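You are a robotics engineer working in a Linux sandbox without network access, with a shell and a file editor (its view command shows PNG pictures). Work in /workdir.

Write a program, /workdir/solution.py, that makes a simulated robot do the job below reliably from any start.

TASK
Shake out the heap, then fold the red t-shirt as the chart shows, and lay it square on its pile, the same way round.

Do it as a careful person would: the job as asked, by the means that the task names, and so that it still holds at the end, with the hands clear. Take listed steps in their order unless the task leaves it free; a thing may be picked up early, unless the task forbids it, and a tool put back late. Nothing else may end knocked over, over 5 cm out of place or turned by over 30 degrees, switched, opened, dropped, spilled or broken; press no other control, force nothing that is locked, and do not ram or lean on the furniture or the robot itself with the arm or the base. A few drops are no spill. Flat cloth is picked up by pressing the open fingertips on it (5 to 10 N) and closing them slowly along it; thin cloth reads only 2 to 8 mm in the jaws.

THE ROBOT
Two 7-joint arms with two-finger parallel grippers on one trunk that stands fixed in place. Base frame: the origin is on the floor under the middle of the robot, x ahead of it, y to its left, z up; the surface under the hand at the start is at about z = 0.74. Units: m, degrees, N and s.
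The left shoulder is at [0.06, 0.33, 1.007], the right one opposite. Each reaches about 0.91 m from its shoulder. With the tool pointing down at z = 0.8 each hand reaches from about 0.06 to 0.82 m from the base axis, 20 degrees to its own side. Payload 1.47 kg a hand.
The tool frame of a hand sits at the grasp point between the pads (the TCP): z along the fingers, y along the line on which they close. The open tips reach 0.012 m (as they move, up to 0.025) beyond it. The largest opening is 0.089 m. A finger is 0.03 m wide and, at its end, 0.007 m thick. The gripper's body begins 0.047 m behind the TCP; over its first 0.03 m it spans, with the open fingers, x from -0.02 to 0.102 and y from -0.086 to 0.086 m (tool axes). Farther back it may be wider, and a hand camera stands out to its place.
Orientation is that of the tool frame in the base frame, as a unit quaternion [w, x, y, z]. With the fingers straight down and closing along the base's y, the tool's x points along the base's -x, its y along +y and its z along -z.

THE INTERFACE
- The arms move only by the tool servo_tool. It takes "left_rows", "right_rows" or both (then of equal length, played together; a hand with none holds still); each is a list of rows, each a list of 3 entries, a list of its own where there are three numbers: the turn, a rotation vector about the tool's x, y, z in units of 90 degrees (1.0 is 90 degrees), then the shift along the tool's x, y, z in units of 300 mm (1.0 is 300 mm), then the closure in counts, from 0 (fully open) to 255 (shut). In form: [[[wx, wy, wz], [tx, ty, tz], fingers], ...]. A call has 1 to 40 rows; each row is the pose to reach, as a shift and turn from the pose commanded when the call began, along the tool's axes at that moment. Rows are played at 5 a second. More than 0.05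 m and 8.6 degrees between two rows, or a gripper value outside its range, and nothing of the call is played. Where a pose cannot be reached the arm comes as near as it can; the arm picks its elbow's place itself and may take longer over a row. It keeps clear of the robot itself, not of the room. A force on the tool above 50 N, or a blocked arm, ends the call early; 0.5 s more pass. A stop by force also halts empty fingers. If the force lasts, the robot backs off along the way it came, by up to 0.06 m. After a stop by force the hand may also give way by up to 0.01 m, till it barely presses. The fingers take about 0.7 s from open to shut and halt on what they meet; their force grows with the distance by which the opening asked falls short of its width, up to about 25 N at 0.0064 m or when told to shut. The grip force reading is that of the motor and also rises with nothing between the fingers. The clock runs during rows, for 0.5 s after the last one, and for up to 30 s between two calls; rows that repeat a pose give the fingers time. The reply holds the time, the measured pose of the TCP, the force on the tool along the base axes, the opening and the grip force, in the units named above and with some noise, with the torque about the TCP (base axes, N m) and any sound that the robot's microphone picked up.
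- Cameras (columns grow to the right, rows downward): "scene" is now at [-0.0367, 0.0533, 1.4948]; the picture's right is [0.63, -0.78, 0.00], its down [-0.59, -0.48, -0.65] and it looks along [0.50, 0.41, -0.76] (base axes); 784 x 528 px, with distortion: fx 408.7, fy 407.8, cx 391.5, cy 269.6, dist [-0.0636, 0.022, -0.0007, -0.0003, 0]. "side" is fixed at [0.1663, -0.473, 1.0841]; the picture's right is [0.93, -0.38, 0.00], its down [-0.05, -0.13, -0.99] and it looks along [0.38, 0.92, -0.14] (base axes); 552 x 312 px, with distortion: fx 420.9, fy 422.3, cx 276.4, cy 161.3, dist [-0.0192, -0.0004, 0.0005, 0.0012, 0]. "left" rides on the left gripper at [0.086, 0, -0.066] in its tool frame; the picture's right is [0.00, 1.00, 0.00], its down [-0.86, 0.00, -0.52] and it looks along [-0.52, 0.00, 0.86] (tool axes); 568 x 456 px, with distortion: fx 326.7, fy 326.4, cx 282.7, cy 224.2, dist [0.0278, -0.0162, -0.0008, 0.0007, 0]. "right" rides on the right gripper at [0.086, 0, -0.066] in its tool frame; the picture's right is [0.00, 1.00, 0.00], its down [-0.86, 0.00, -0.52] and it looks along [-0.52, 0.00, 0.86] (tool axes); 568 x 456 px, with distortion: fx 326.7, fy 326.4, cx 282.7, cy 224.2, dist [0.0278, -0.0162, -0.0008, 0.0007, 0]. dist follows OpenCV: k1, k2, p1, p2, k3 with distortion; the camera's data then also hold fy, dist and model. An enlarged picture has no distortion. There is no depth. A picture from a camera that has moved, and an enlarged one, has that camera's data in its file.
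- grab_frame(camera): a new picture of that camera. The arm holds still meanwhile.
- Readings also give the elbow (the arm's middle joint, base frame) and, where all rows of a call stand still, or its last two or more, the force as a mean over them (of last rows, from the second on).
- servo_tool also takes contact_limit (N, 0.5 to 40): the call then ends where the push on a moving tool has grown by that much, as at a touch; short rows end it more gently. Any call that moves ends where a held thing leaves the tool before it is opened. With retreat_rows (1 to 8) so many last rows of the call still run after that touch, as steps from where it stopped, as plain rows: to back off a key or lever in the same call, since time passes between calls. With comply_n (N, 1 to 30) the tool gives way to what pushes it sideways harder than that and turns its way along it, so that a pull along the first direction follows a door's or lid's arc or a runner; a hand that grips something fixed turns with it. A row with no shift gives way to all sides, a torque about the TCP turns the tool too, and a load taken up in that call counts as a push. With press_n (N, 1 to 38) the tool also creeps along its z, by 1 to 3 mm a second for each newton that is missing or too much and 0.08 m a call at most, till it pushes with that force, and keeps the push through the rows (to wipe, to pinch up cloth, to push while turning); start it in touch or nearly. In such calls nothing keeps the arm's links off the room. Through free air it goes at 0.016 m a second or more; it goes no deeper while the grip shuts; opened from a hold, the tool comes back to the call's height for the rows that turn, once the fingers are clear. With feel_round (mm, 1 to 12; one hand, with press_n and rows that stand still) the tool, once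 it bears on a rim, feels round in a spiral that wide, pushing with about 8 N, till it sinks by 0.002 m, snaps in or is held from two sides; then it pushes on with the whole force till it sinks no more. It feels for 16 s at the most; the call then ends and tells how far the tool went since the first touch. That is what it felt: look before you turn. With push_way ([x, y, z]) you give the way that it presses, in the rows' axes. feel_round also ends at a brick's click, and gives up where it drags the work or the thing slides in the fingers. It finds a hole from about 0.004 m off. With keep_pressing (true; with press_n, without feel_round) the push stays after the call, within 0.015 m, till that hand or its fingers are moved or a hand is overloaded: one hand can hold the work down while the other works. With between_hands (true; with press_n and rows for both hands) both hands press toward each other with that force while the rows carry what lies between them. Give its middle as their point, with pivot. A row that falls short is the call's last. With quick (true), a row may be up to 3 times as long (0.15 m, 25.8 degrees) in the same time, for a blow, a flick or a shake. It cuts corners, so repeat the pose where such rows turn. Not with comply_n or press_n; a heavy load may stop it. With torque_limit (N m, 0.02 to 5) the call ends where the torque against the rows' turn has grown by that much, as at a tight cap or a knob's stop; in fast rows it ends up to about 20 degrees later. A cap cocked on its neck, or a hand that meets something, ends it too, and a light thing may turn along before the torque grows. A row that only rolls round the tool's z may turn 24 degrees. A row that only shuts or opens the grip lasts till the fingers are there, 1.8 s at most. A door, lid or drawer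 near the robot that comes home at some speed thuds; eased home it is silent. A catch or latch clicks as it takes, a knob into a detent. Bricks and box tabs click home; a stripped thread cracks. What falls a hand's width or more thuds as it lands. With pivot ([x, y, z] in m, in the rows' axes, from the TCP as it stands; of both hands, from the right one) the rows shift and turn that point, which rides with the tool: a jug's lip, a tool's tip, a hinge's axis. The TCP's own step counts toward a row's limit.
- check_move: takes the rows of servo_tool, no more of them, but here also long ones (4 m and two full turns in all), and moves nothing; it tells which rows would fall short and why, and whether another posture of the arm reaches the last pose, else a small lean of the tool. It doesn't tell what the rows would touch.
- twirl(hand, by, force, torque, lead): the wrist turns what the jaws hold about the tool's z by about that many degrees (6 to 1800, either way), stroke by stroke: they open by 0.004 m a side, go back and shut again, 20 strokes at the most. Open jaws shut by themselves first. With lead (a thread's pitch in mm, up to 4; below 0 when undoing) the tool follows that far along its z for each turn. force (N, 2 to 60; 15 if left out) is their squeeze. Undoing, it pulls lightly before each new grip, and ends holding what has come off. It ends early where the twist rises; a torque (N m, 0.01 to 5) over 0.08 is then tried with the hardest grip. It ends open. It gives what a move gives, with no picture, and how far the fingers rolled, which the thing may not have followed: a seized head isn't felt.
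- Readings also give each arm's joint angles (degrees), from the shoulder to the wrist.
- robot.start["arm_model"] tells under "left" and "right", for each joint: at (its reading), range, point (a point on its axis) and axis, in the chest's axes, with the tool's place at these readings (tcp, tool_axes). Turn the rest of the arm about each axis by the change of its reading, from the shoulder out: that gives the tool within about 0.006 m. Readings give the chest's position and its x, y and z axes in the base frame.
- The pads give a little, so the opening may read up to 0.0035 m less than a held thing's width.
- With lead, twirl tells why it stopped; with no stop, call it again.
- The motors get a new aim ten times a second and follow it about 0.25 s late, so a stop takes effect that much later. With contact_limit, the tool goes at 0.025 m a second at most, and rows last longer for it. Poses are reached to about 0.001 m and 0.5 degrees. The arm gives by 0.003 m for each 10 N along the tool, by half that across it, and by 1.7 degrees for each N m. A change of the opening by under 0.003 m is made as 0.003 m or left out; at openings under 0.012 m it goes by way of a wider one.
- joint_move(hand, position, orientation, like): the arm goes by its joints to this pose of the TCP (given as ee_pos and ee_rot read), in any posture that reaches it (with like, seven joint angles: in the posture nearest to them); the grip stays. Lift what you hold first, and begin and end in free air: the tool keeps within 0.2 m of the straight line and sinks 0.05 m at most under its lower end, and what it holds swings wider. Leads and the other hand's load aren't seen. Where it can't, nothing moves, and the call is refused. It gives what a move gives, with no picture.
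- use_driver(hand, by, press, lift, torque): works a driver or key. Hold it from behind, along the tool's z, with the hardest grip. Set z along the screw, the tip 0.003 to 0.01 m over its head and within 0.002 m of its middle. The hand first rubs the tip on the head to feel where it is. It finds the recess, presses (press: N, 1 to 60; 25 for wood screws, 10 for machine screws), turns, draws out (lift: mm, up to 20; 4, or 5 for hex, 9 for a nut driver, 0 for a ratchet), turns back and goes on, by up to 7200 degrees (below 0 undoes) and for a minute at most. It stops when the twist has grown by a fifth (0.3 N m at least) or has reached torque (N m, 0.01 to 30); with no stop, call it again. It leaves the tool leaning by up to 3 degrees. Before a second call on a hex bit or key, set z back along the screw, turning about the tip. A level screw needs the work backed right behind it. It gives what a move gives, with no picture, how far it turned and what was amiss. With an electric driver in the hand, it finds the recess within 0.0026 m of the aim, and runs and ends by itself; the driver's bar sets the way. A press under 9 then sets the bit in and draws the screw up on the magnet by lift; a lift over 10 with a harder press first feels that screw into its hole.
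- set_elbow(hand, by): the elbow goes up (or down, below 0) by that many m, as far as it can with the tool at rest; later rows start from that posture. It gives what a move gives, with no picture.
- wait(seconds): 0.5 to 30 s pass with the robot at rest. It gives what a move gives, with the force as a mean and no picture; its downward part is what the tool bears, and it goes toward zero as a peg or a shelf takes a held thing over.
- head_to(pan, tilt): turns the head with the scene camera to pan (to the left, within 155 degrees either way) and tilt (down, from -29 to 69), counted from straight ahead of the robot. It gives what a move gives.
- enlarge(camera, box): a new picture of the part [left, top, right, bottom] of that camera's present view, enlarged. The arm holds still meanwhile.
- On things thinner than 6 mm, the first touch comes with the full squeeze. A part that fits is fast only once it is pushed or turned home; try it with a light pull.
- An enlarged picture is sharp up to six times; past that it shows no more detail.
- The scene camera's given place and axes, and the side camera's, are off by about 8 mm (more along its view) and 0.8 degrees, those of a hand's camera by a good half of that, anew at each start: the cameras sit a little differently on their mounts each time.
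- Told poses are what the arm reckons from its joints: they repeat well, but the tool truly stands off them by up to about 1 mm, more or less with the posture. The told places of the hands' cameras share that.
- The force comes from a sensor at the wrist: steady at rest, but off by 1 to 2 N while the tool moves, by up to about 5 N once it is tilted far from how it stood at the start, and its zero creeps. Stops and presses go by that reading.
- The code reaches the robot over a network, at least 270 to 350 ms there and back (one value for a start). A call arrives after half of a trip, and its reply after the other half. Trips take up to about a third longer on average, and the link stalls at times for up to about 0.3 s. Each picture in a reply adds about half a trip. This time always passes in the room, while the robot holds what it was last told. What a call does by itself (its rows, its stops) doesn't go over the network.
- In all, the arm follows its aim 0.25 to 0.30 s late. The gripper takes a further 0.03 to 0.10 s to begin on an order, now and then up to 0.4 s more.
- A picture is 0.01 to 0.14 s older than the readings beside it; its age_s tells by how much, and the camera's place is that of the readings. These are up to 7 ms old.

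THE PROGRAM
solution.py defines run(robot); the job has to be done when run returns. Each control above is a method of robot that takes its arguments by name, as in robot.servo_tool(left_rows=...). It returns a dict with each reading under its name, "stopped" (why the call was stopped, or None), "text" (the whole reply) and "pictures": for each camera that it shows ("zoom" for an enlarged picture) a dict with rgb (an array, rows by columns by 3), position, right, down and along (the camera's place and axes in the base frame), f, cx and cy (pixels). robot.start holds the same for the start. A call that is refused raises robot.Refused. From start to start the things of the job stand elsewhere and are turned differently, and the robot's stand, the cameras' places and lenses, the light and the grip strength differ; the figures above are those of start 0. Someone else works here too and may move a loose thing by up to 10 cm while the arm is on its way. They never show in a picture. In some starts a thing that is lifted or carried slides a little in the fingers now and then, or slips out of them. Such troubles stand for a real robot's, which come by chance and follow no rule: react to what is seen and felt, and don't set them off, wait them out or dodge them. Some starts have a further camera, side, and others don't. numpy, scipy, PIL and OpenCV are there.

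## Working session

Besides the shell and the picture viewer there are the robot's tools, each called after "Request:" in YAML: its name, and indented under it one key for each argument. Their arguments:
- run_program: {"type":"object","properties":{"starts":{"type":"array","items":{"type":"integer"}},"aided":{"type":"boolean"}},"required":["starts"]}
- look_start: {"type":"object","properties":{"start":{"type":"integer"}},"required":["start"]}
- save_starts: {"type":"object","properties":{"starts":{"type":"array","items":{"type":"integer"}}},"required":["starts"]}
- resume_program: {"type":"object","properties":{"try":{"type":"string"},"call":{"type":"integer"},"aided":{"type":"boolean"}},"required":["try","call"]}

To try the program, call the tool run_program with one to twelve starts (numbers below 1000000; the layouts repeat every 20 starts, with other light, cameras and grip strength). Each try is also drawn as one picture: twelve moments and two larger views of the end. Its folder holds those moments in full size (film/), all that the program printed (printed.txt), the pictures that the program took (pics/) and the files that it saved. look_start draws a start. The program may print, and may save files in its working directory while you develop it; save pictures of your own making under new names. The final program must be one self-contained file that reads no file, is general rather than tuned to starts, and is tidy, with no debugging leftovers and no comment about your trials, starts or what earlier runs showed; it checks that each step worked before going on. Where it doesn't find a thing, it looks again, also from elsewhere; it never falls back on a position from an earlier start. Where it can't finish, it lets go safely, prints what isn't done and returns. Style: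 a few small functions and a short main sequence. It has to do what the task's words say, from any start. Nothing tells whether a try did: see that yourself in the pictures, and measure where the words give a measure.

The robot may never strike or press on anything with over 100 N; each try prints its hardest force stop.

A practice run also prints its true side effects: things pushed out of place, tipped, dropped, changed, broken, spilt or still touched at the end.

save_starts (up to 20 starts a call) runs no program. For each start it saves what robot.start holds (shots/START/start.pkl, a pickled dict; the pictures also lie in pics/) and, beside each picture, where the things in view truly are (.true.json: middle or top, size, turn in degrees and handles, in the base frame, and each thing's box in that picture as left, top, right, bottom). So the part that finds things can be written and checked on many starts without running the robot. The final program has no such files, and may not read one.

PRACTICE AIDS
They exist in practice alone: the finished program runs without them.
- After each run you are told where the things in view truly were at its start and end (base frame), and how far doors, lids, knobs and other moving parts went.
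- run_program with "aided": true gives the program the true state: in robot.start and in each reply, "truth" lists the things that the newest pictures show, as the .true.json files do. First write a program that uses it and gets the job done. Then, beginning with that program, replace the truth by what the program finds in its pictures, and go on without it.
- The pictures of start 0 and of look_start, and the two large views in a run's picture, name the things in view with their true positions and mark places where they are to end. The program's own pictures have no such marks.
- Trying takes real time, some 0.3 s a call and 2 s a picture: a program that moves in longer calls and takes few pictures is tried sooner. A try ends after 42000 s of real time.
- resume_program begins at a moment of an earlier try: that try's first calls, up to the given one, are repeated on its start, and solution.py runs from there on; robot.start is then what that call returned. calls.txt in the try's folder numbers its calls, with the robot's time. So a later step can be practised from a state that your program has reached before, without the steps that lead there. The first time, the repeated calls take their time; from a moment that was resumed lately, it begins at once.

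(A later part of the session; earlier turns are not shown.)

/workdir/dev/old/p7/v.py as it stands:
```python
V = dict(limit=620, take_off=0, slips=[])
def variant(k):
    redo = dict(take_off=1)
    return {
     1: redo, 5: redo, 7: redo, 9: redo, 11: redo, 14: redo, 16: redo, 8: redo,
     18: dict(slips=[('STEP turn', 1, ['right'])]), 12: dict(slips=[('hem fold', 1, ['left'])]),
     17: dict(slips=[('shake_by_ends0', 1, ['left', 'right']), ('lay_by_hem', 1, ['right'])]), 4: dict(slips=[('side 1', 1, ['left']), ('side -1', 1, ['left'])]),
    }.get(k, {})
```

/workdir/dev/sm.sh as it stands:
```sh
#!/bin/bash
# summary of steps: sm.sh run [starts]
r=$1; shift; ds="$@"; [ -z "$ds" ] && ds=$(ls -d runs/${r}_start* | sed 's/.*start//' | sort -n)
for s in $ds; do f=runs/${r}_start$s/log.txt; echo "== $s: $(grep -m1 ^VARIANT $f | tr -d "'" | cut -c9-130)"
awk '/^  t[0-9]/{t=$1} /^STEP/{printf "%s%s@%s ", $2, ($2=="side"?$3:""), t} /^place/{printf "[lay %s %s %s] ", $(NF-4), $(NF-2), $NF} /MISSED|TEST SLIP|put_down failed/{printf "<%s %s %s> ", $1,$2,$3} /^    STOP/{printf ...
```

```bash
cd /workdir; cat dev/p/b_sight.py
```

```text
# ---------------------------------------------------------------- seeing

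CELL = 0.002
PLAN = np.dstack(np.meshgrid(np.arange(0.12, 0.86, CELL), np.arange(-0.2, 1.0, CELL), indexing='ij'))
CAMERA = np.array([0.086, 0.0, -0.09])
FOLDED = np.array([0.22, 0.18])
# Half the shirt's outline, as (down from the collar, out from the middle).
NECK, SHOULDER_END, CUFF_TOP, CUFF_FOOT, ARMPIT, HEM = HALF_OUTLINE = np.array(
    [(0.0, 0.047), (0.035, 0.125), (0.105, 0.228), (0.188, 0.176), (0.168, 0.15), (0.425, 0.15)])
OUTLINE = np.vstack([[(0.014, 0.0)], HALF_OUTLINE, HALF_OUTLINE[::-1] * [1, -1]])


class Frame(namedtuple('Frame', 'origin angle')):
    """A place and direction on the table; its own points are (along, to the left)."""

    def world(self, points):
        return self.origin + np.asarray(points) @ [unit(self.angle), unit(self.angle + 90)]

    def own(self, points):
        return (points - self.origin) @ np.transpose([unit(self.angle), unit(self.angle + 90)])


def project(picture, points, skew=(0.0, 0.0)):
    """Pixels of base-frame points; skew is the error of the camera's aim."""
    local = (points - picture['position']) @ np.transpose([picture['right'], picture['down'], picture['along']])
    local = local @ Rotation.from_rotvec([*skew, 0]).as_matrix()
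    flat = np.clip(local[..., :2] / np.maximum(local[..., 2:], 1e-3), -1.5, 1.5)
    k1, k2 = picture.get('dist', (0, 0))[:2]
    r2 = np.sum(flat ** 2, -1, keepdims=True)
    return flat * (1 + k1 * r2 + k2 * r2 ** 2) * [picture['f'], picture.get('fy', picture['f'])] + [picture['cx'], picture['cy']]


def rectify(picture, points, skew=(0.0, 0.0)):
    pixels = project(picture, points, skew).astype(np.float32)
    return cv2.remap(picture['rgb'], pixels, None, cv2.INTER_LINEAR)


def colours(image, blur=0.6):
    return np.moveaxis(cv2.GaussianBlur(image.astype(np.float32), (0, 0), blur), -1, 0)


def red_cloth(image):
    """The mask of the red cloth with the print that it encloses."""
    r, g, b = colours(image)
    red = ndimage.binary_opening((r > 1.9 * g + 3) & (g < 1.45 * b + 6))
    return ndimage.binary_fill_holes(ndimage.binary_closing(red))


def pieces(mask):
    labels, count = ndimage.label(mask)
    return [labels == k for k in range(1, count + 1) if np.sum(labels == k) * CELL ** 2 > 0.004]


def border(mask):
    """The outer edge of a mask as points on the table, anticlockwise."""
    cells = max(cv2.findContours(mask.astype(np.uint8), cv2.RETR_EXTERNAL, cv2.CHAIN_APPROX_NONE)[0], key=len)[:, 0]
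    return ndimage.gaussian_filter1d(PLAN[cells[:, 1], cells[:, 0]], 1.0, axis=0, mode='wrap')


def area_of(polygon):
    cells = (polygon - PLAN[0, 0])[:, ::-1] / CELL
    return cv2.fillPoly(np.zeros(PLAN.shape[:2], np.uint8), [np.round(cells * 16).astype(np.int32)], 1, shift=4) > 0


def depth(mask):
    """Signed distance from the mask's edge, above 0 inside."""
    return CELL * (ndimage.distance_transform_edt(mask) - ndimage.distance_transform_edt(~mask))


def sample(field, points):
    return ndimage.map_coordinates(field, ((points - PLAN[0, 0]) / CELL).T, order=1, mode='nearest')


def along(polygon, step=0.006):
    return np.vstack([np.linspace(a, b, max(int(norm(b - a) / step), 1), endpoint=False)
                      for a, b in zip(polygon, np.roll(polygon, -1, 0))])


def fit_outline(mask, points, guess):
    """The frame in which these points of the outline best follow the mask's edge."""
    field = depth(mask)
    best = optimize.least_squares(lambda p: sample(field, Frame(p[:2], p[2]).world(points)), [*guess.origin, guess.angle],
                                  x_scale=[1, 1, 300], loss='cauchy', f_scale=0.004, diff_step=1e-3).x
    return Frame(best[:2], best[2])


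def edge_from(mask, frame, point, way):
    """Where the cloth ends when going that way from the point, all in the frame's own terms."""
    ray = point + np.arange(0, 0.5, 0.001)[:, None] * unit(way)
    inside = ray[sample(mask * 1.0, frame.world(ray)) > 0.5]
    if not len(inside):
        raise Setback('the shirt is not where it was laid')
    return inside[-1]


def corners(edge, arm=18):
    """Indices of the edge's convex corners, and the angle at every point."""
    ahead, behind = np.roll(edge, -arm, 0) - edge, np.roll(edge, arm, 0) - edge
    angle = np.degrees(np.arctan2(behind[:, 1], behind[:, 0]) - np.arctan2(ahead[:, 1], ahead[:, 0])) % 360
    return np.flatnonzero((angle == ndimage.minimum_filter1d(angle, arm, mode='wrap')) & (angle < 135)), angle


def find_hem(edge):
    """The two square corners with a straight edge of the hem's length between them, if they show."""
    best, found = 0.9, None
    indices = corners(edge)[0]
    for i in indices:
        ring = np.roll(edge, -i, 0)
        for j in (indices - i) % len(edge):
            if not 0.2 < norm(ring[j] - ring[0]) < 0.33 or j > len(edge) / 2:
                continue
            own = Frame(ring[0], bearing(ring[j] - ring[0])).own(ring)
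            slants = [bearing(own[-k]) - 90 for k in (25, 55)] + [bearing(own[(j + k) % len(own)] - own[j]) - 90 for k in (25, 55)]
            misfit = abs(own[j, 0] - 2 * HEM[1]) / 0.06 + np.abs(own[:j, 1]).max() / 0.04 + np.abs(slants).sum() / 80
            if misfit < best:
                best, found = misfit, (ring[0], ring[j])
    log('  hem misfit', round(best, 2), found)  # DEV
    return found


def find_ends(edge, toward=None):
    """The outermost corner (toward that bearing, if given) and the corner farthest from it."""
    sharpness = np.clip(135 - corners(edge)[1], 0, 60) * 0.0004
    score = norm(edge[:, None] - edge) + sharpness
    first = np.argmax(sharpness + (score.max(1) if toward is None else edge @ unit(toward)))
    return edge[[first, np.argmax(score[first])]]


def find_cuffs(edge, hem):
    """The outermost point on either side, away from the hem."""
    own = Frame(hem[0], bearing(hem[1] - hem[0])).own(edge)
    return edge[[np.argmax(own[:, 0] * side + (own[:, 1] > 0.17)) for side in (-1, 1)]]


def rectangle(frame, size):
    return frame.world(np.array([(1, 1), (-1, 1), (-1, -1), (1, -1)]) * size / 2)


def square_up(mask, angle):
    """Middle frame and size of the smallest rectangle, lying about that way, that holds all but the mask's fringes."""
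    def box(frame):
        low, high = np.percentile(frame.own(PLAN[mask]), [1, 99], axis=0)
        return Frame(frame.world((low + high) / 2), frame.angle), (high - low) / 0.98

    return min((box(Frame(np.zeros(2), angle + turn)) for turn in np.arange(-10, 10.1, 0.5)), key=lambda found: np.prod(found[1]))


class Pile(namedtuple('Pile', 'frame size height')):
    """The top shirt of the pile; the frame points to its collar."""

    def clearance(self):
        return -depth(area_of(rectangle(self.frame, self.size)))


def find_ball(image, area):
    """The middle of the print's yellow ball within that area, or None."""
    g, b = colours(image, 1.0)[1:]
    yellow = (g - b) * ndimage.binary_erosion(area, iterations=7)
    peak = np.unravel_index(np.argmax(yellow), yellow.shape)
    ball = (yellow > 0.6 * yellow[peak]) & (norm(PLAN - PLAN[peak]) < 0.025)
    return PLAN[ball].mean(0) if g[peak] > 1.6 * b[peak] + 10 and 20 < ball.sum() < 200 else None


def folded_shirt(image, near):
    """Frame (toward the collar), size and print's ball of the nearest neat folded shirt lying face up, or None."""
    for piece in sorted(pieces(red_cloth(image)), key=lambda piece: norm(PLAN[piece].mean(0) - near)):
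        hull = cv2.convexHull(border(piece).astype(np.float32))[:, 0]
        centre, size, angle = cv2.minAreaRect(hull)
        size, angle = (size, angle) if size[0] > size[1] else (size[::-1], angle + 90)
        ball = find_ball(image, area_of(hull))
        if ball is not None and np.abs(size - FOLDED).max() < 0.04 and cv2.contourArea(hull) > 0.87 * np.prod(size):
            angle += 180 * ((ball - centre) @ unit(angle) > 0)
            return Frame(np.array(centre), wrap(angle)), np.array(size), ball
    return None


class Eyes:
    """Looks down with the left hand's camera."""

    def __init__(self, arms):
        self.arms, self.skew, self.pile, self.image = arms, (0.0, 0.0), None, None

    def plan(self, picture, height):
        return rectify(picture, np.dstack([PLAN, np.full(PLAN.shape[:2], TABLE + height)]), self.skew)

    def viewpoint(self, xy, height=0.56, heading=0.0):
        view = pose('left', xy, height, heading, GRIP_GAP[-1], heading, 25)
        return pose('left', xy - view.rot.apply(CAMERA)[:2] + 0.05 * unit(heading), height - 0.11, heading, GRIP_GAP[-1], heading, 25)

    def picture(self, view, *first):
        self.arms.move(*first, {'left': view, 'right': PARKED, 'speed': 0.55}, {'rows': 2})
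        reply = self.arms.robot.grab_frame(camera='left')
        log('PIC'); truth_of(reply)  # DEV
        return reply['pictures']['left']

    def find_pile(self):
        for xy in ((0.4, 0.2), (0.4, 0.0), (0.5, 0.55)):
            first = self.picture(self.viewpoint(np.array(xy), 0.62))
            seen = folded_shirt(self.plan(first, 0.05), self.pile.frame.origin if self.pile else xy)
            if seen:
                break
        else:
            raise Setback('the pile is not to be seen')
        middle = seen[0].origin
        pictures = [first] + [self.picture(self.viewpoint(middle, 0.55, radial('left', middle) + turn)) for turn in (-50, 80)]
        found = [folded_shirt(self.plan(picture, 0.05), middle) for picture in pictures]
        if None in found:
            raise Setback('the pile is not to be seen')
        pixels = [project(picture, np.r_[shirt[2], TABLE + 0.05], self.skew) for picture, shirt in zip(pictures, found)]
        solved = optimize.least_squares(
            lambda p: np.ravel([project(picture, p[:3], p[3:]) - pixel for picture, pixel in zip(pictures, pixels)]),
            [*middle, TABLE + 0.05, 0, 0]).x
        self.skew, height = solved[3:], solved[2] - TABLE
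        self.pile = Pile(*folded_shirt(self.plan(pictures[-1], height), middle)[:2], height)
        log('pile', self.pile, 'skew', self.skew)  # DEV

    def loose_shirt(self, xy=(0.42, 0.46), height=0.62, level=0.005):
        """The mask of the shirt on the table as seen from over that place, or None."""
        self.image = self.plan(self.picture(self.viewpoint(np.array(xy), height)), level)
        self.arms.raise_elbows()
        off_pile = self.pile.clearance()
        found = [piece for piece in pieces(red_cloth(self.image) & (off_pile > 0.012) & ~self.shadow()) if off_pile[piece].max() > 0.08]
        return max(found, key=lambda piece: np.sum(off_pile[piece]), default=None)

    def shirt(self, *view):
        """The mask of the shirt on the table, looked for from further places if need be."""
        for place in (view, [(0.44, 0.75)], [(0.44, 0.15)]):
            mask = self.loose_shirt(*place)
            if mask is not None:
                return mask
        raise Setback('the shirt is not to be seen')

    def face_up(self, mask, hem):
        """Whether the part of the print that shows nearest the hem is its broad lettering."""
        r, g, b = colours(self.image)
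        light = (g > 0.55 * r) & (b > 0.5 * r) & (depth(depth(mask) > -0.03) > 0.036)
        across, up = Frame(np.mean(hem, 0), bearing(hem[1] - hem[0])).own(PLAN[ndimage.binary_opening(light)]).T
        across, up = across[np.abs(across) < 0.08], up[np.abs(across) < 0.08]
        log('  print', len(up), len(up) and np.ptp(across[up < up.min() + 0.025]).round(3))  # DEV
        return len(up) > 20 and np.ptp(across[up < up.min() + 0.025]) > 0.066

    def shadow(self):
        """The part of the table that the pile hides from the camera."""
        view = self.arms.at['left']
        eye = view.tip + view.rot.apply(CAMERA)
        top = rectangle(self.pile.frame, self.pile.size + 0.024)
        return area_of(eye[:2] + (top - eye[:2]) / (1 - self.pile.height / (eye[2] - TABLE)))


PARKED = pose('right', np.array([0.4, -0.22]), 0.33, 20, GRIP_GAP[-1])
```

```bash
cd /workdir; sed -n 1,290p dev/p/c_job.py
```

```text
# ---------------------------------------------------------------- handling cloth

# A point on the cloth's edge, and the bearing from there into the cloth.
Spot = namedtuple('Spot', 'xy inward')
# The fingers' opening, how far in the inner one lands, the cloth's thickness there, and the lean toward the cloth.
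Pinch = namedtuple('Pinch', 'gap depth thick tilt')
END_PINCH = Pinch(0.035, 0.036, 0.004, 0)
EDGE_PINCH = Pinch(0.03, 0.02, 0.002, 8)
STRIP_PINCH = Pinch(0.036, 0.024, 0.003, 10)
PACKET_PINCH = Pinch(0.045, 0.035, 0.006, 12)
# Paths (x, y, height) along which one hand draws the hanging shirt out on the table.
TRAIL = {'left': ((0.38, 0.75, 0.56), (0.38, 0.75, 0.48), (0.42, 0.55, 0.25), (0.46, 0.32, 0.03)),
         'right': ((0.42, 0.38, 0.5), (0.42, 0.44, 0.42), (0.44, 0.42, 0.25), (0.52, 0.3, 0.03))}
ASIDE = {'left': above('left', 0.3, 0.72, 0.35, GRIP_GAP[-1]), 'right': PARKED}


def heading_for(hand, spot, turn):
    """A wrist heading that closes the fingers across the edge, or level if the hand must lean to get there."""
    natural = radial(hand, spot.xy)
    crosswise = wrap(spot.inward + 90 - natural + turn / 2, 180) - turn / 2
    lean = abs(lean_needed(hand, np.r_[spot.xy, TABLE]))
    limit = np.degrees(np.arcsin(0.06 / np.sin(np.radians(lean)))) if lean > 3.5 else 180
    return natural + np.clip(crosswise, -limit, limit)


def crowded(spots):
    """Whether the left arm, stretched out to its spot, would be in the right hand's way."""
    reach = [norm(spot.xy - SHOULDER['left'][:2]) for spot in spots.values()]
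    return len(reach) == 2 and reach[1] < 0.19 + 0.8 * (reach[0] - 0.55)


class Hold:
    """Cloth pinched by one hand or both; line is the bearing from right hand to left, to_line the one it will get."""

    def __init__(self, arms, spots, pinch, to_line=None):
        self.arms, self.hands = arms, list(spots)
        self.width, self.line = self.span([spot.xy for spot in spots.values()])
        turn = 0.0 if to_line is None else wrap(to_line - self.line)
        self.heading = {hand: heading_for(hand, spot, turn) for hand, spot in spots.items()}
        self.splay = 13.0 * (0 < self.width < 0.22)
        if crowded(spots):
            log('  crowded')  # DEV
            self.take({'left': spots['left']}, pinch)
            arms.move({'left': self.one('left', np.array([0.42, max(spots['left'].xy[1], spots['right'].xy[1] + 0.22)]), 0.15)})
            spots = {'right': spots['right']}
        self.take(spots, pinch)
        self.width, self.line = self.span([arms.at[hand].tip[:2] for hand in self.hands])
        self.check()

    @staticmethod
    def span(points):
        return norm(points[0] - points[-1]), bearing(points[0] - points[-1])

    def one(self, hand, xy, height, turn=0.0, lean=(0.0, 0.0), gap=0.0):
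        lean = np.asarray(lean) - SIGN[hand] * self.splay * unit(self.line + turn)
        return pose(hand, xy, height, self.heading[hand] + turn, gap, bearing(lean), norm(lean))

    def both(self, middle, height, line):
        """A leg that brings the middle of the held edge there."""
        return {hand: self.one(hand, middle + SIGN[hand] * self.width / 2 * unit(line), height, wrap(line - self.line))
                for hand in self.hands}

    def middle(self):
        return np.mean([self.arms.at[hand].tip[:2] for hand in self.hands], 0)

    def take(self, spots, pinch):
        """Pinches the spots; a hand that comes up empty tries again farther in."""
        self.press_and_shut(spots, pinch)
        missed = {hand: spot for hand, spot in spots.items() if not self.arms.holds(hand)}
        if missed:
            log('MISSED', list(missed), pinch)  # DEV
            self.press_and_shut(missed, pinch._replace(gap=pinch.gap + 0.01, depth=pinch.depth + 0.012))

    def press_and_shut(self, spots, pinch):
        """Presses the open fingertips on the edge and slides the outer finger up to the inner one."""
        def over(height):
            return {hand: self.one(hand, spot.xy + (pinch.depth - pinch.gap / 2) * unit(spot.inward), pinch.thick + height, 0,
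                                   pinch.tilt * unit(spot.inward), pinch.gap) for hand, spot in spots.items()}

        self.arms.move({**over(0.13), 'speed': 0.5}, over(0.04), {**over(0.014), 'rows': 2}, {'rows': 1})
        self.arms.resync(spots)
        pressed, shut = self.arms.feel_down(over(0.0)), {}
        for hand, p in pressed.items():
            closing = p.rot.apply([0, 1, 0])
            shut[hand] = shifted(p, closing * (closing[:2] @ unit(spots[hand].inward)) * pinch.gap / 2, 0.0)
        self.arms.move(pressed, {**shut, 'rows': 3})

    def check(self):
        if not all(self.arms.holds(hand) for hand in self.hands):
            raise Setback('the cloth is not in the fingers')

    def carry(self, *legs, speed=0.22):
        legs = test_slip(self, legs, speed)  # DEV
        self.arms.move(*legs, speed=speed)
        self.check()


def let_go(arms, hands=HANDS, gap=0.03, sweep=(0.0, 0.0)):
    """Opens the fingers, sweeps the held edge out flat, and rises."""
    def leg(by, back=0.0, **pace):
        now = {hand: arms.at[hand] for hand in hands}
        return {**{hand: shifted(p, by + p.rot.apply([0, 0, -back]) + [0, 0, gap / 2 * abs(p.rot.as_matrix()[2, 1])], gap)
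                   for hand, p in now.items()}, **pace}

    up = max(0.03, TABLE + 0.1 - min(arms.at[hand].tip[2] for hand in hands))
    arms.move(leg(np.zeros(3), rows=2), {'rows': 1}, leg(np.r_[sweep, 0], speed=0.08), leg(np.r_[sweep, 0.01], 0.035), leg(np.r_[sweep, up], 0.035))


def trail_out(arms, hand):
    """Lifts the held cloth clear with one hand, shakes it and draws it out along the table."""
    tip = arms.at[hand].tip
    high, low, *rest = [{hand: above(hand, *point)} for point in TRAIL[hand]]
    arms.move({hand: above(hand, *tip[:2], max(0.3, tip[2] - TABLE))}, high, *[{**low, 'speed': 0.7}, {**high, 'speed': 0.7}] * 3,
              {'rows': 2}, low, *rest, speed=0.3)
    let_go(arms, [hand], gap=0.05)


def put_down(arms):
    """Lets go safely; cloth that still hangs from a hand is first laid on the table."""
    for blocked in range(3):
        try:
            arms.resync(HANDS)
            if blocked:
                arms.move({'right': shifted(arms.at['right'], [0.05, -0.05, 0.01])}, speed=0.1)
            for hand in reversed(HANDS):
                if arms.at[hand].tip[2] < TABLE + 0.1:
                    let_go(arms, [hand], gap=0.05)
            carrier = next(filter(arms.holds, HANDS), None)
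            if carrier:
                other = HANDS[carrier == 'left']
                arms.move({other: shifted(arms.at[other], 0, 0.06), 'rows': 2}, {'rows': 2}, {other: ASIDE[other]}, speed=0.35)
                trail_out(arms, carrier)
            return
        except (Setback, arms.robot.Refused):
            log('put_down failed')  # DEV
            continue


def attempt(step, arms, *args):
    """Runs a step and tells whether it came to its end; if not, the cloth is put down."""
    try:
        step(arms, *args)
        return True
    except (Setback, arms.robot.Refused) as why:
        log('SETBACK', step.__name__, str(why)[:200])  # DEV
        put_down(arms)
        return False


# ---------------------------------------------------------------- shaking out and spreading

SHAKING_PLACE = np.array([0.42, 0.4])
# Where the right hand starts to lay down the shirt held by its ends, and which way.
CUFF_TRACK = Frame(np.array([0.27, 0.283]), -12.0)
# Two corners of an opened shirt lie at least this far apart if they are cuffs, or a cuff and the hem's far end.
LONG_ENOUGH = 0.36


def assign(spots):
    """Gives two spots to the hands: to the left one that which lies farther to the left and ahead."""
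    return dict(zip(HANDS, sorted(spots, key=lambda spot: -spot.xy @ unit(65))))


def end_spots(mask, ends):
    return [Spot(end, bearing(PLAN[mask & (norm(PLAN - end) < 0.04)].mean(0) - end)) for end in ends]


def hem_spots(hem):
    frame = Frame(hem[0], bearing(hem[1] - hem[0]))
    return [Spot(frame.world((s, 0.002)), frame.angle + 90) for s in (0.02, norm(hem[1] - hem[0]) - 0.02)]


def within_reach(spots, pile):
    """Whether the hands get to these spots clear of each other, of the pile and of the table's ends."""
    places = np.array([spot.xy for spot in spots.values()])
    reach = norm(places - [SHOULDER[hand][:2] for hand in spots])
    if len(places) == 2 and (norm(places[1] - SHOULDER['left'][:2]) < 0.2 or norm(places[0] - places[1]) < 0.13):
        return False
    return (0.22 < reach.min() and reach.max() < 0.85 and 0.2 < places[:, 0].min() and places[:, 0].max() < 0.73
            and sample(pile.clearance(), places).min() > 0.055)


def lift_and_shake(arms, spots, pinch, line, height, widest):
    """Lifts the cloth clear, draws it out between the hands and shakes it."""
    hold = Hold(arms, spots, pinch, line)
    hold.carry(hold.both(hold.middle(), 0.12, hold.line),
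               hold.both((hold.middle() + SHAKING_PLACE) / 2, 0.3, hold.line + wrap(line - hold.line) / 3),
               hold.both(SHAKING_PLACE, height, line), speed=0.33)
    hold.splay = 0.0
    while hold.width < widest:
        step = np.clip((widest - hold.width) / 2.5, 0.014, 0.07)
        hold.width = min(widest, hold.width + step)
        hold.carry(hold.both(SHAKING_PLACE, height, line))
        log('  pull', round(hold.width, 3), ((arms.force('right') - arms.force('left'))[:2] @ unit(line)).round(1))  # DEV
        if (arms.force('right') - arms.force('left'))[:2] @ unit(line) > 2.6:
            hold.width -= 0.8 * step
            break
    high, low = hold.both(SHAKING_PLACE, height, line), hold.both(SHAKING_PLACE + 0.02 * unit(line - 90), height - 0.08, line)
    hold.carry(high, *[low, high] * 3, {'rows': 2}, speed=0.7)
    return hold


def shake_by_ends(arms, eyes, spots):
    """Shakes the shirt by two ends and lays it away from the robot, so that the part that hung lowest lies open."""
    line = CUFF_TRACK.angle + 90
    hold = lift_and_shake(arms, spots, END_PINCH, line, 0.46, 0.45)
    path = ((0.0, 0.0, 0.36), (0.0, 0.0, 0.3), (0.17, 0.03, 0.14), (0.27, 0.07, 0.03))
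    hold.carry(*[hold.both(CUFF_TRACK.world((s, left + hold.width / 2)), height, line) for s, left, height in path], speed=0.3)
    let_go(arms, gap=0.05)


def turn_round(arms, eyes, cuffs):
    """Lays the cuffs down past each other, takes each with the other hand and shakes again: the other face comes up."""
    hold = Hold(arms, cuffs, END_PINCH)
    hold.carry(hold.both(hold.middle(), 0.12, hold.line),
               {'left': above('left', 0.54, 0.6, 0.42), 'right': above('right', 0.42, 0.28, 0.42)},
               {'left': above('left', 0.6, 0.53, 0.4), 'right': above('right', 0.34, 0.38, 0.3, lean=35)},
               {'left': above('left', 0.6, 0.48, 0.2), 'right': above('right', 0.32, 0.45, 0.012, lean=35)}, speed=0.3)
    let_go(arms, ['right'], gap=0.05)
    arms.move({'right': PARKED, 'speed': 0.5}, {'left': above('left', 0.6, 0.36, 0.1)}, {'left': above('left', 0.6, 0.28, 0.012)})
    let_go(arms, ['left'], gap=0.05)
    mask = eyes.shirt()
    edge = border(mask)
    spots = dict(zip(HANDS, end_spots(mask, [edge[np.argmin(norm(edge - beyond))] for beyond in ((0.27, 0.48), (0.63, 0.23))])))
    log('  turned', spots)  # DEV
    if not within_reach(spots, eyes.pile):
        raise Setback('the cuffs are out of reach')
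    shake_by_ends(arms, eyes, spots)


def folding_place(pile):
    """Where the spread shirt keeps clear of the pile and both hands reach its ends."""
    off_pile = pile.clearance()
    places = [Frame(np.array([0.235, y]), -16.0) for y in np.arange(0.45, 0.56, 0.005)]
    return next((place for place in places if sample(off_pile, place.world(along(OUTLINE))).min() > 0.05), places[-1])


def lay_by_hem(arms, eyes, spots):
    """Shakes the shirt by its hem, lets the collar touch down and lays it away from the robot."""
    place = folding_place(eyes.pile)
    hold = lift_and_shake(arms, spots, EDGE_PINCH, place.angle + 90, 0.52, 0.275)
    high, *rest = [hold.both(place.world((s, 0)), height, place.angle + 90)
                   for s, height in ((-0.01, 0.46), (-0.01, 0.4), (0.2, 0.19), (0.35, 0.045), (HEM[0] - EDGE_PINCH.depth, 0.0065))]
    hold.carry(high, {'rows': 2}, *rest, speed=0.25)
    let_go(arms, sweep=0.035 * unit(place.angle))


def trail(arms, eyes, spots):
    """Shakes the shirt by one end and draws it out where both hands reach it."""
    Hold(arms, spots, END_PINCH)
    trail_out(arms, 'left')


def hem_steps(eyes, mask, last):
    """If the hem and both sleeves lie open: laying by the hem where that ends face down, else turning round."""
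    edge = border(mask)
    hem = find_hem(edge)
    if hem is None:
        return []
    spots, cuffs = hem_spots(hem), find_cuffs(edge, hem)
    log('  cuffs apart', norm(cuffs[0] - cuffs[1]).round(3))  # DEV
    if norm(cuffs[0] - cuffs[1]) < LONG_ENOUGH:
        return []
    hem_is_near = assign(spots)['left'] is spots[0]
    if last is turn_round or hem_is_near == eyes.face_up(mask, hem):
        return [(lay_by_hem, assign(spots))]
    return [(turn_round, assign(end_spots(mask, cuffs)))]


def choose_step(eyes, mask, last, stuck):
    """The best step within reach toward a flat, face-down shirt, and the spots to hold for it.

    Shaken each time by the corner that hung lowest and the one farthest from it, a shirt soon hangs by its cuffs.
    """
    edge, shaken = border(mask), last in (shake_by_ends, turn_round)
    options = hem_steps(eyes, mask, last) if shaken or (last is lay_by_hem and not stuck) else []
    ends = find_ends(edge, CUFF_TRACK.angle + 180 if shaken else None)
    if not stuck and (not shaken or norm(ends[0] - ends[1]) > LONG_ENOUGH):
        options.append((shake_by_ends, assign(end_spots(mask, ends))))
    outermost = edge[np.argsort(-norm(edge - edge.mean(0)))][::8]
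    options += [(trail, {'left': spot}) for spot in end_spots(mask, [ends[0], *outermost])]
    for step, spots in options:
        if within_reach(spots, eyes.pile):
            return step, spots
    raise Setback('the shirt is out of reach')


def flat_frame(eyes, mask, slack):
```

```bash
cd /workdir; sed -n 291,530p dev/p/c_job.py; cat dev/p/z_dev.py dev/p/v.py
```

```text
    """The shirt's frame if it lies spread out, face down, at the folding place; else None."""
    outline, place = along(OUTLINE), folding_place(eyes.pile)
    frame = fit_outline(mask, outline, place)
    lacking = -sample(depth(mask), frame.world(outline[np.abs(outline[:, 1]) <= HEM[1]])).min()
    cover = mask[area_of(frame.world(OUTLINE))].mean()
    log('place', place, 'frame', frame, 'lack body', lacking.round(3), 'sleeves', -sample(depth(mask), frame.world(outline)).min().round(3), 'cover', cover.round(3))  # DEV
    flat = lacking < slack and cover > 0.9 and norm(frame.origin - place.origin) < 0.05
    return frame if flat and not eyes.face_up(mask, frame.world([HEM * [1, -1], HEM])) else None


def spread(arms, eyes, tangled):
    """Shakes the shirt out till it lies flat and face down; gives its frame and mask."""
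    last, stalls, lays = None, 2 * tangled, 0
    if V.get('flat') and not tangled: last = shake_by_ends  # DEV
    for _ in range(12):
        mask = eyes.shirt()
        frame = flat_frame(eyes, mask, 0.02 + 0.005 * lays) if last is lay_by_hem else None
        if frame:
            return frame, mask
        if arms.state['time'] > V['limit'] - 130: raise SystemError('dev time limit')  # DEV
        step, spots = choose_step(eyes, mask, last, stalls >= 2)
        log('STEP', step.__name__ + str(_), {hand: (spot.xy, round(spot.inward)) for hand, spot in spots.items()})  # DEV
        stalls = 0 if step is trail else stalls + (step is last) * (2 if step is lay_by_hem else 0.5)
        lays += step is lay_by_hem
        last = step if attempt(step, arms, eyes, spots) else None
        stalls += last is None
    raise Setback('the shirt does not lie flat')


# ---------------------------------------------------------------- folding

# How far from the middle the sides are folded, at the chest and at the hem.
SIDE_LINE, HEM_LINE = 0.086, 0.071
STRIP = np.array([HEM[0], FOLDED[1]])


def fold_over(hold, goal, rise, height, sweep, line):
    """Carries the held edge in an arc to the goal and lets go."""
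    start = hold.middle()
    hold.carry(*[hold.both(start + (goal - start) * (1 - np.cos(t)) / 2, 0.003 + (height - 0.003) * t / np.pi + rise * np.sin(t),
                           hold.line + wrap(line - hold.line) * t / np.pi) for t in np.linspace(0, np.pi, 7)[1:]], speed=0.2)
    let_go(hold.arms, hold.hands, sweep=sweep)


def fold_in(arms, pile, frame, edge, goal, height):
    """Pinches the shirt's side, clear of the pile, and folds that point of its edge over to the goal (both in the frame's terms)."""
    side = np.sign(edge[1])
    spot = Spot(frame.world(edge), frame.angle - 90 * side)
    pinch = EDGE_PINCH._replace(depth=EDGE_PINCH.depth + np.clip(0.063 - sample(pile.clearance(), spot.xy[None])[0], 0, 0.02))
    hold = Hold(arms, {'left': spot}, pinch)
    goal = frame.world(np.add(goal, [0, side * pinch.depth]))
    log('fold_in', edge, frame.own(goal)); log('  depth', pinch.depth)  # DEV
    fold_over(hold, goal, 0.01 + norm(goal - hold.middle()) / 4, height, (pinch.depth + 0.003) * unit(spot.inward), hold.line)


def chest_width(mask, frame, side):
    """How far the cloth reaches to that side of the middle at the height of the sleeves."""
    return np.median([abs(edge_from(mask, frame, (s, 0.0), 90 * side)[1]) for s in np.arange(0.08, 0.19, 0.02)])


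def next_flap(mask, frame, side, line):
    """The cuff, or after it the hem's corner, if it still lies out on that side, with its goal and the height there."""
    width = chest_width(mask, frame, side)
    if width > line + 0.04:
        cuff = edge_from(mask, frame, (0.118, 0.0), 90 * side)
        return cuff, (cuff[0], 2 * side * line - cuff[1]), 0.011 - 0.002 * side
    own = frame.own(border(mask))
    corner = edge_from(mask, frame, (own[np.argmax(own @ [1, side]), 0] - 0.017, 0.0), 90 * side)
    if abs(corner[1]) > SIDE_LINE:
        hem = edge_from(mask, frame, (0.3, 0.0), 0)[0]
        return corner, (hem - 0.017, 2 * side * HEM_LINE - corner[1]), 0.009
    return None


def widths(mask, frame):  # DEV
    own = frame.own(PLAN[mask])  # DEV
    for k in (1, -1): log('   widths', k, [round(1000 * float((own[np.abs(own[:, 0] - s) < 0.003, 1] * k).max(initial=0))) for s in np.arange(0.03, 0.43, 0.03)], 'ends', own[:, 0].min().round(3), own[:, 0].max().round(3))  # DEV


def fold_sides(arms, eyes, frame, mask):
    """Folds each side in with its sleeve; the second fold makes up for half of what the first is off."""
    line = SIDE_LINE
    for side in (1, -1):
        log('STEP side', side, frame, 'line', line)  # DEV
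        outline = frame.own(border(mask))[::3]
        for _ in range(4):
            flap = next_flap(mask, frame, side, line)
            if flap is None:
                break
            attempt(fold_in, arms, eyes.pile, frame, *flap)
            mask = eyes.shirt()
            frame = fit_outline(mask, outline[outline[:, 1] * side < 0.05], frame)
            widths(mask, frame)  # DEV
        line += np.clip((SIDE_LINE + 0.001 - chest_width(mask, frame, side)) / 2, -0.004, 0.004)
    return frame.angle, mask


def folded_frame(mask, angle, size):
    """The shirt's middle frame if it is folded to about that size with nothing sticking out, else None."""
    frame, found = square_up(mask, angle)
    out = (np.abs(frame.own(PLAN[mask])) - found / 2).max(0)
    log('folded', frame, 'size', found, 'out', out, 'fill', (mask.sum() * CELL ** 2 / np.prod(found)).round(3))  # DEV
    return frame if np.abs(found - size).max() < 0.025 and out.max() < 0.02 else None


def hold_far_edge(arms, mask, frame, pinch):
    """Pinches the folded shirt's far edge near both its corners."""
    own = frame.own(PLAN[mask])
    right, left = np.percentile(own[own[:, 0] > own[:, 0].max() - 0.07, 1], [1, 99])
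    spots = [Spot(frame.world(edge_from(mask, frame, (0.0, out), 0)), frame.angle + 180) for out in (left - 0.022, right + 0.022)]
    log('spots', [frame.own(s.xy) for s in spots])  # DEV
    return Hold(arms, dict(zip(HANDS, spots)), pinch)


def hem_to_collar(arms, frame, mask):
    collar = frame.own(PLAN[mask])[:, 0].min()
    hold = hold_far_edge(arms, mask, frame, STRIP_PINCH)
    goal = frame.world((collar + 0.036 + STRIP_PINCH.depth, frame.own(hold.middle())[1]))
    hold.splay = 22.0
    fold_over(hold, goal, 0.14, 0.018, -0.02 * unit(frame.angle), 2 * frame.angle + 180 - hold.line)


def fold_hem(arms, eyes, angle, mask):
    """Folds the hem up to the collar, again if the shirt still lies as it did."""
    for _ in range(3):
        log('STEP hem fold')  # DEV
        frame = folded_frame(mask, angle, STRIP)
        if frame is None:
            raise Setback('the sides are not folded in neatly')
        if attempt(hem_to_collar, arms, frame, mask):
            return
        mask = eyes.shirt()
        if folded_frame(mask, angle, FOLDED):
            return
    raise Setback('the hem is not folded up')


# ---------------------------------------------------------------- laying on the pile

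def turn_onto_pile(arms, pile, frame, mask):
    """Lifts the packet by its fold, lets the collar touch down at the pile's far edge and lays it toward the robot."""
    collar = frame.own(PLAN[mask])[:, 0].min()
    hold = hold_far_edge(arms, mask, frame, PACKET_PINCH)
    start, inward = hold.middle(), -unit(frame.angle)
    held = frame.own(start)
    hang, line = held[0] - collar, pile.frame.angle + 180 - hold.line + frame.angle
    track = Frame(pile.frame.world((-held[0], held[1])), line - 90)
    log('packet held', held, 'hang', hang, 'track', track)  # DEV

    def leg(s, height):
        return hold.both(track.world((s, 0.0)), pile.height + height, line)

    hold.carry(hold.both(start + 0.015 * inward, 0.07, hold.line), hold.both(start + 0.08 * inward, 0.19, hold.line),
               hold.both(start + 0.1 * inward, 0.31, hold.line), leg(hang + 0.01, hang + 0.055), {'rows': 2})
    hold.carry(leg(hang + 0.01, hang + 0.005), leg(0.58 * hang, 0.78 * hang), leg(0.2 * hang, 0.38 * hang), leg(0.0, 0.035), speed=0.16)
    arms.feel_down(leg(0.0, 0.03))
    let_go(arms, gap=0.04, sweep=-0.035 * unit(track.angle))


def lay_on_pile(arms, eyes, angle):
    """Turns the packet over onto the pile, again if it still lies folded on the table."""
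    for _ in range(3):
        log('STEP packet')  # DEV
        eyes.find_pile()
        mask = eyes.shirt((0.36, 0.42), 0.5, 0.012)
        frame = folded_frame(mask, angle, FOLDED)
        if frame is None:
            raise Setback('the shirt is not folded neatly')
        log('STEP turn')  # DEV
        if attempt(turn_onto_pile, arms, eyes.pile, frame, mask) or eyes.loose_shirt() is None:
            return
    raise Setback('the shirt is not on its pile')


def stands_out(mask, angle):
    """How far anything stands out of the folded shirt's sides."""
    own = square_up(mask, angle)[0].own(border(mask))
    across = own[np.abs(own[:, 0]) < 0.09, 1]
    return max(side.max() - np.median(side) for side in (across[across > 0], -across[across < 0]))


def lies_square(eyes):
    """Whether a neat shirt lies on top of the pile, print up, the same way round and true to its edges."""
    log('STEP end')  # DEV
    pile = eyes.pile
    image = eyes.plan(eyes.picture(eyes.viewpoint(pile.frame.origin, 0.55)), pile.height + 0.025)
    on_pile = pile.clearance() < 0
    mask = max(pieces(red_cloth(image)), key=lambda piece: np.sum(piece & on_pile), default=on_pile)
    edges = np.percentile(pile.frame.own(PLAN[mask]), [0.3, 99.7], axis=0)
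    ball = find_ball(image, mask)
    log('on pile', 'edges', edges.ravel(), 'ball', ball is not None and pile.frame.own(ball), 'out', stands_out(mask, pile.frame.angle).round(3))  # DEV
    for camera in ('scene', 'side'): peek(eyes.arms, camera)  # DEV
    if V['take_off']: V['take_off'] -= 1; return False  # DEV
    return (ball is not None and pile.frame.own(ball)[0] < 0 and np.abs(np.abs(edges) - pile.size / 2).max() < 0.023
            and stands_out(mask, pile.frame.angle) < 0.012)


def take_off_pile(arms, pile):
    """Lifts a badly laid shirt back onto the table."""
    log('STEP take_off')  # DEV
    Hold(arms, {'left': Spot(pile.frame.origin, 90.0)}, Pinch(0.05, 0.025, pile.height + 0.025, 0))
    trail_out(arms, 'left')


def get_ready(arms, eyes):
    arms.jump('right', PARKED)
    arms.jump('left', eyes.viewpoint(np.array([0.4, 0.2]), 0.62))
    arms.robot.head_to(pan=20, tilt=48)  # DEV
    eyes.find_pile()
    V.update(variant(layout(0))); log('VARIANT', layout(0), V)  # DEV


def run(robot):
    arms = Arms(robot)
    eyes = Eyes(arms)
    laid = False
    for again in range(3):
        try:
            if eyes.pile is None:
                get_ready(arms, eyes)
            if again and arms.state['time'] > V['limit'] - 200: return  # DEV
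            if laid and eyes.loose_shirt() is None:
                take_off_pile(arms, eyes.pile)
            laid = False
            if V.get('tangle'): tangle(arms, eyes); again = 1  # DEV
            frame, mask = spread(arms, eyes, tangled=again > 0)
            angle, mask = fold_sides(arms, eyes, frame, mask)
            fold_hem(arms, eyes, angle, mask)
            lay_on_pile(arms, eyes, angle)
            laid = True
            if lies_square(eyes):
                return
            trouble = 'the shirt does not lie square on its pile'
        except SystemError: return  # DEV
        except (Setback, robot.Refused) as why:
            trouble = why
            log('SETBACK', why)  # DEV
            put_down(arms)
    print('Not done:', trouble)

import time as _time
LOG = open('log.txt', 'w'); T0 = _time.time()
np.set_printoptions(precision=3, suppress=True, linewidth=220)
STEP = ['', 0]
def log(*a):
    print(*a, file=LOG); LOG.flush()
    if str(a[0]).startswith('STEP'): STEP[:] = [' '.join(map(str, a[:2])), 0]
TRUTH = {}
def truth_of(r):
    t = next((t for t in r.get('truth', []) if t['name'] == 'red t-shirt'), None)
    if t: TRUTH.update(t); log('      truth', t['own_corners'], 'neck', t['neck'], 'open', t['lies_open'], 'top', t['top_z'], 'centre', t['centre'], 'corners', t.get('corners'))
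    p = sorted([(t['centre'], t['yaw']) for t in r.get('truth', []) if t['name'].startswith(('folded', 'shirt board'))], key=lambda q: -q[0][2])
    if p and p != TRUTH.get('pile'): TRUTH['pile'] = p; log('      truth pile', p)
def note(arms, path, call, astray):
    s = arms.state
    log(f"  t{s['time']} r{_time.time()-T0:.0f} n{len(path)}", {k: v for k, v in call.items() if 'rows' not in k} or '', *[f"|{h[0]} {arms.measured(h).tip} e{norm(arms.measured(h).tip-arms.at[h].tip)*1000:.0f} F{s[h+'_ft_force']} o{s[h+'_opening']} q{[round(q) for q in s[h+'_joint angles']]}" for h in path[0]])
    if s['stopped']: log('    STOP', s['stopped'][:160])
    elif astray: log('    ASTRAY', s['text'][:700].replace('\n', ' / '))
LAYOUT = [[0.443,0.434,0.465,0.06],[0.443,0.434,0.392,0.055],[0.443,0.434,0.457,0.074],[0.437,0.416,0.352,0.03],[0.437,0.416,0.466,0.052],[0.443,0.434,0.455,0.039],[0.437,0.416,0.403,0.077],[0.443,0.434,0.456,0.071],[0.437,0.416,0.482,0.077],[0.443,0.434,0.391,0.067],[0.437,0.416,0.474,0.076],[0.443,0.434,0.381,0.058],[0.437,0.416,0.395,0.065],[0.437,0.416,0.464,0.084],[0.443,0.434,0.419,0.039],[0.437,0.416,0.495,0.071],[0.443,0.434,0.357,0.061],[0.437,0.416,0.468,0.071],[0.443,0.434,0.426,0.069],[0.437,0.416,0.482,0.055]]
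def layout(pile): return int(np.argmin(np.linalg.norm(np.array(LAYOUT)[:, 2:] - (TRUTH['pile'][0][0][:2] if TRUTH.get('pile') else [9, 9]), axis=1))) if TRUTH.get('pile') else -1
def peek(arms, camera):
    if camera in arms.robot.start['pictures']: truth_of(arms.robot.grab_frame(camera=camera))
def test_slip(hold, legs, speed):
    STEP[1] += 1
    if V['slips'] and V['slips'][0][0] in STEP[0] and V['slips'][0][1] == STEP[1]:
        arms = hold.arms; hands = V['slips'].pop(0)[2]; log('TEST SLIP', hands); k = (len(legs) + 1) // 2
        arms.move(*legs[:k], speed=speed); legs = legs[k:] or [{h: arms.at[h] for h in hands}]
        arms.move({**{h: shifted(arms.at[h], 0, 0.05) for h in hands}, 'rows': 2}, {'rows': 3}, {**{h: shifted(arms.at[h], 0, 0.0) for h in hands}, 'rows': 2})
    return legs
def tangle(arms, eyes):
    at = PLAN[eyes.shirt()].mean(0) + V.pop('tangle'); log('STEP tangle')
    Hold(arms, {'left': Spot(at, 90.0)}, Pinch(0.05, 0.025, 0.025, 0)); trail_out(arms, 'left')
V = dict(limit=640, take_off=0, slips=[])
def variant(k):
    redo = dict(take_off=1)
    return {
     0: redo, 2: redo, 9: redo, 14: redo,
     3: dict(tangle=(0.0, 0.0)), 5: dict(tangle=(0.04, 0.0)), 6: dict(tangle=(-0.03, 0.03)), 7: dict(tangle=(0.0, -0.04)),
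     18: dict(slips=[('STEP turn', 1, ['left', 'right'])]), 10: dict(slips=[('lay_by_hem', 1, ['left'])]),
     13: dict(slips=[('turn_round', 1, ['right'])]), 11: dict(slips=[('hem fold', 1, ['left', 'right'])]),
    }.get(k, {})
```

```bash
cd /workdir; dev/sm.sh 017
```

```text
== 100: 0 {limit: 640, take_off: 1, slips: []}
shake_by_ends0@t19.1 h0.51 lay_by_hem1@t50.4 [lay 0.007 0.045 0.956] side1@t78.9 side-1@t116.0 hem@t149.7 <STOP> <SETBACK> <STOP> <put_down failed > hem@t172.9 <STOP> <SETBACK> <STOP> <put_down failed > hem@t194.4 <STOP> <SETBACK> <SETBACK> trail0@t212.3 shake_by_ends1@t234.9 h0.9 shake_by_ends2@t265.9 h0.9 shake_by_ends3@t305.2 h0.46 turn_round4@t335.8 h0.48 lay_by_hem5@t390.2 [lay 0.016 0.066 0.918] h0.37 turn_round6@t420.6 h0.58 lay_by_hem7@t477.8 [lay 0.012 0.046 0.957] side1@t507.8 side-1@t539.8 hem@t573.9 packet@t592.7 turn@t604.4 end@t634.2 t636.7
== 102: 2 {limit: 640, take_off: 1, slips: []}
shake_by_ends0@t20.4 h0.41 lay_by_hem1@t54.2 [lay 0.008 0.045 0.958] side1@t87.8 side-1@t122.0 hem@t159.4 <STOP> <SETBACK> packet@t184.6 turn@t196.8 end@t224.5 take_off@t230.8 trail0@t251.4 shake_by_ends1@t273.0 h0.9 shake_by_ends2@t300.1 h0.9 shake_by_ends3@t329.3 h0.9 shake_by_ends4@t357.6 h0.9 trail5@t389.8 shake_by_ends6@t413.1 h0.9 trail7@t442.6 shake_by_ends8@t466.0 h0.39 turn_round9@t495.6 t552.8
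== 103: 3 {limit: 640, take_off: 0, slips: [], tangle: (0.0, 0.0)}
tangle@t19.0 trail0@t40.6 shake_by_ends1@t61.0 h0.9 shake_by_ends2@t86.6 h0.9 shake_by_ends3@t113.2 h0.9 shake_by_ends4@t141.4 h0.52 turn_round5@t168.2 h0.51 lay_by_hem6@t225.0 [lay 0.012 0.025 0.968] h0.27 turn_round7@t254.5 h0.56 lay_by_hem8@t312.3 [lay 0.037 0.037 0.928] h0.36 lay_by_hem9@t340.1 [lay 0.014 0.034 0.949] side1@t370.4 side-1@t401.2 hem@t433.1 packet@t449.0 turn@t460.5 end@t484.8 t487.0
== 105: 5 {limit: 640, take_off: 0, slips: [], tangle: (0.04, 0.0)}
tangle@t19.6 trail0@t39.9 shake_by_ends1@t61.6 h0.9 trail2@t87.0 shake_by_ends3@t108.9 h0.9 shake_by_ends4@t139.7 h0.9 shake_by_ends5@t183.3 h0.9 trail6@t228.3 shake_by_ends7@t253.0 h0.9 shake_by_ends8@t283.6 h0.9 shake_by_ends9@t322.9 h0.9 trail10@t370.7 shake_by_ends11@t393.8 <SETBACK> trail0@t426.0 shake_by_ends1@t448.1 h0.9 shake_by_ends2@t478.5 h0.9 shake_by_ends3@t507.8 t537.2
== 106: 6 {limit: 640, take_off: 0, slips: [], tangle: (-0.03, 0.03)}
tangle@t19.3 trail0@t38.7 shake_by_ends1@t61.8 h0.9 trail2@t87.0 shake_by_ends3@t112.3 h0.9 shake_by_ends4@t143.6 h0.5 turn_round5@t171.5 h0.49 lay_by_hem6@t230.6 [lay 0.007 0.035 0.959] h0.42 turn_round7@t262.8 h0.52 lay_by_hem8@t320.9 [lay 0.006 0.018 0.982] side1@t350.0 side-1@t384.3 <MISSED ['left'] Pinch(gap=0.03,> hem@t424.1 packet@t441.3 turn@t453.1 end@t480.9 t483.1
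== 107: 7 {limit: 640, take_off: 0, slips: [], tangle: (0.0, -0.04)}
tangle@t19.4 trail0@t39.0 shake_by_ends1@t60.5 h0.9 shake_by_ends2@t85.0 h0.37 turn_round3@t125.9 h0.43 lay_by_hem4@t183.3 <MISSED ['left'] Pinch(gap=0.03,> [lay 0.007 0.034 0.969] side1@t220.0 side-1@t271.1 hem@t305.3 packet@t322.9 turn@t336.0 end@t363.2 t365.9
== 109: 9 {limit: 640, take_off: 1, slips: []}
shake_by_ends0@t19.5 h0.43 lay_by_hem1@t52.0 [lay 0.008 0.02 0.985] side1@t82.3 side-1@t116.7 hem@t150.7 packet@t168.5 turn@t182.0 end@t206.7 take_off@t213.0 trail0@t235.8 shake_by_ends1@t258.1 h0.9 shake_by_ends2@t285.2 h0.9 shake_by_ends3@t313.1 h0.9 shake_by_ends4@t341.3 h0.9 trail5@t371.1 shake_by_ends6@t394.4 h0.9 shake_by_ends7@t426.6 h0.4 turn_round8@t472.4 t531.8
== 110: 10 {limit: 640, take_off: 0, slips: [(lay_by_hem, 1, [left])]}
shake_by_ends0@t18.7 h0.43 turn_round1@t48.8 h0.34 lay_by_hem2@t102.1 <TEST SLIP ['left']> <SETBACK> shake_by_ends3@t133.6 h0.9 shake_by_ends4@t158.9 h0.9 shake_by_ends5@t198.5 h0.81 lay_by_hem6@t225.0 [lay 0.053 0.053 0.871] trail7@t254.2 shake_by_ends8@t281.7 h0.9 shake_by_ends9@t312.7 h0.28 turn_round10@t352.5 h0.46 lay_by_hem11@t411.2 <SETBACK> trail0@t439.9 shake_by_ends1@t461.4 h0.9 shake_by_ends2@t489.3 t519.4
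== 111: 11 {limit: 640, take_off: 0, slips: [(hem fold, 1, [left, right])]}
shake_by_ends0@t19.8 h0.55 lay_by_hem1@t54.0 [lay 0.005 0.024 0.98] side1@t86.2 side-1@t121.3 hem@t155.2 <TEST SLIP ['left',> <SETBACK> hem@t182.5 <SETBACK> trail0@t184.8 shake_by_ends1@t206.2 h0.9 shake_by_ends2@t238.3 h0.74 turn_round3@t283.1 h0.59 lay_by_hem4@t345.4 [lay 0.006 0.025 0.974] side1@t379.2 side-1@t412.4 hem@t448.8 packet@t466.4 turn@t479.1 end@t516.2 t518.5
== 113: 13 {limit: 640, take_off: 0, slips: [(turn_round, 1, [right])]}
shake_by_ends0@t18.9 h0.9 shake_by_ends1@t48.4 h0.9 shake_by_ends2@t77.6 h0.68 turn_round3@t105.7 <TEST SLIP ['right']> <SETBACK> trail4@t143.9 shake_by_ends5@t163.7 h0.52 lay_by_hem6@t194.4 [lay 0.015 0.046 0.959] side1@t224.3 side-1@t254.3 hem@t286.9 packet@t303.3 turn@t314.7 end@t340.1 t342.5
== 114: 14 {limit: 640, take_off: 1, slips: []}
shake_by_ends0@t20.0 h0.47 lay_by_hem1@t53.2 [lay 0.006 0.035 0.972] side1@t82.7 side-1@t117.5 hem@t155.2 packet@t173.1 turn@t185.0 end@t217.2 take_off@t223.7 trail0@t248.4 shake_by_ends1@t271.3 h0.9 shake_by_ends2@t301.2 h0.9 trail3@t333.1 shake_by_ends4@t354.4 h0.9 trail5@t384.7 shake_by_ends6@t408.5 h0.45 lay_by_hem7@t440.1 [lay 0.013 0.035 0.969] side1@t472.2 side-1@t509.9 hem@t548.4 packet@t567.8 turn@t579.8 end@t610.4 t613.0
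== 118: 18 {limit: 640, take_off: 0, slips: [(STEP turn, 1, [left, right])]}
shake_by_ends0@t19.2 h0.51 lay_by_hem1@t51.9 [lay 0.011 0.032 0.977] side1@t81.1 side-1@t111.3 hem@t147.2 packet@t163.1 turn@t174.5 <TEST SLIP ['left',> <SETBACK> packet@t196.7 <SETBACK> trail0@t211.9 shake_by_ends1@t232.2 h0.9 shake_by_ends2@t259.7 h0.9 shake_by_ends3@t288.8 h0.9 trail4@t319.0 shake_by_ends5@t341.3 h0.5 lay_by_hem6@t371.5 [lay 0.013 0.041 0.953] side1@t403.6 side-1@t434.9 hem@t466.9 <STOP> <SETBACK> hem@t479.4 <STOP> <SETBACK> hem@t496.1 <STOP> <SETBACK> <SETBACK> t509.7
```

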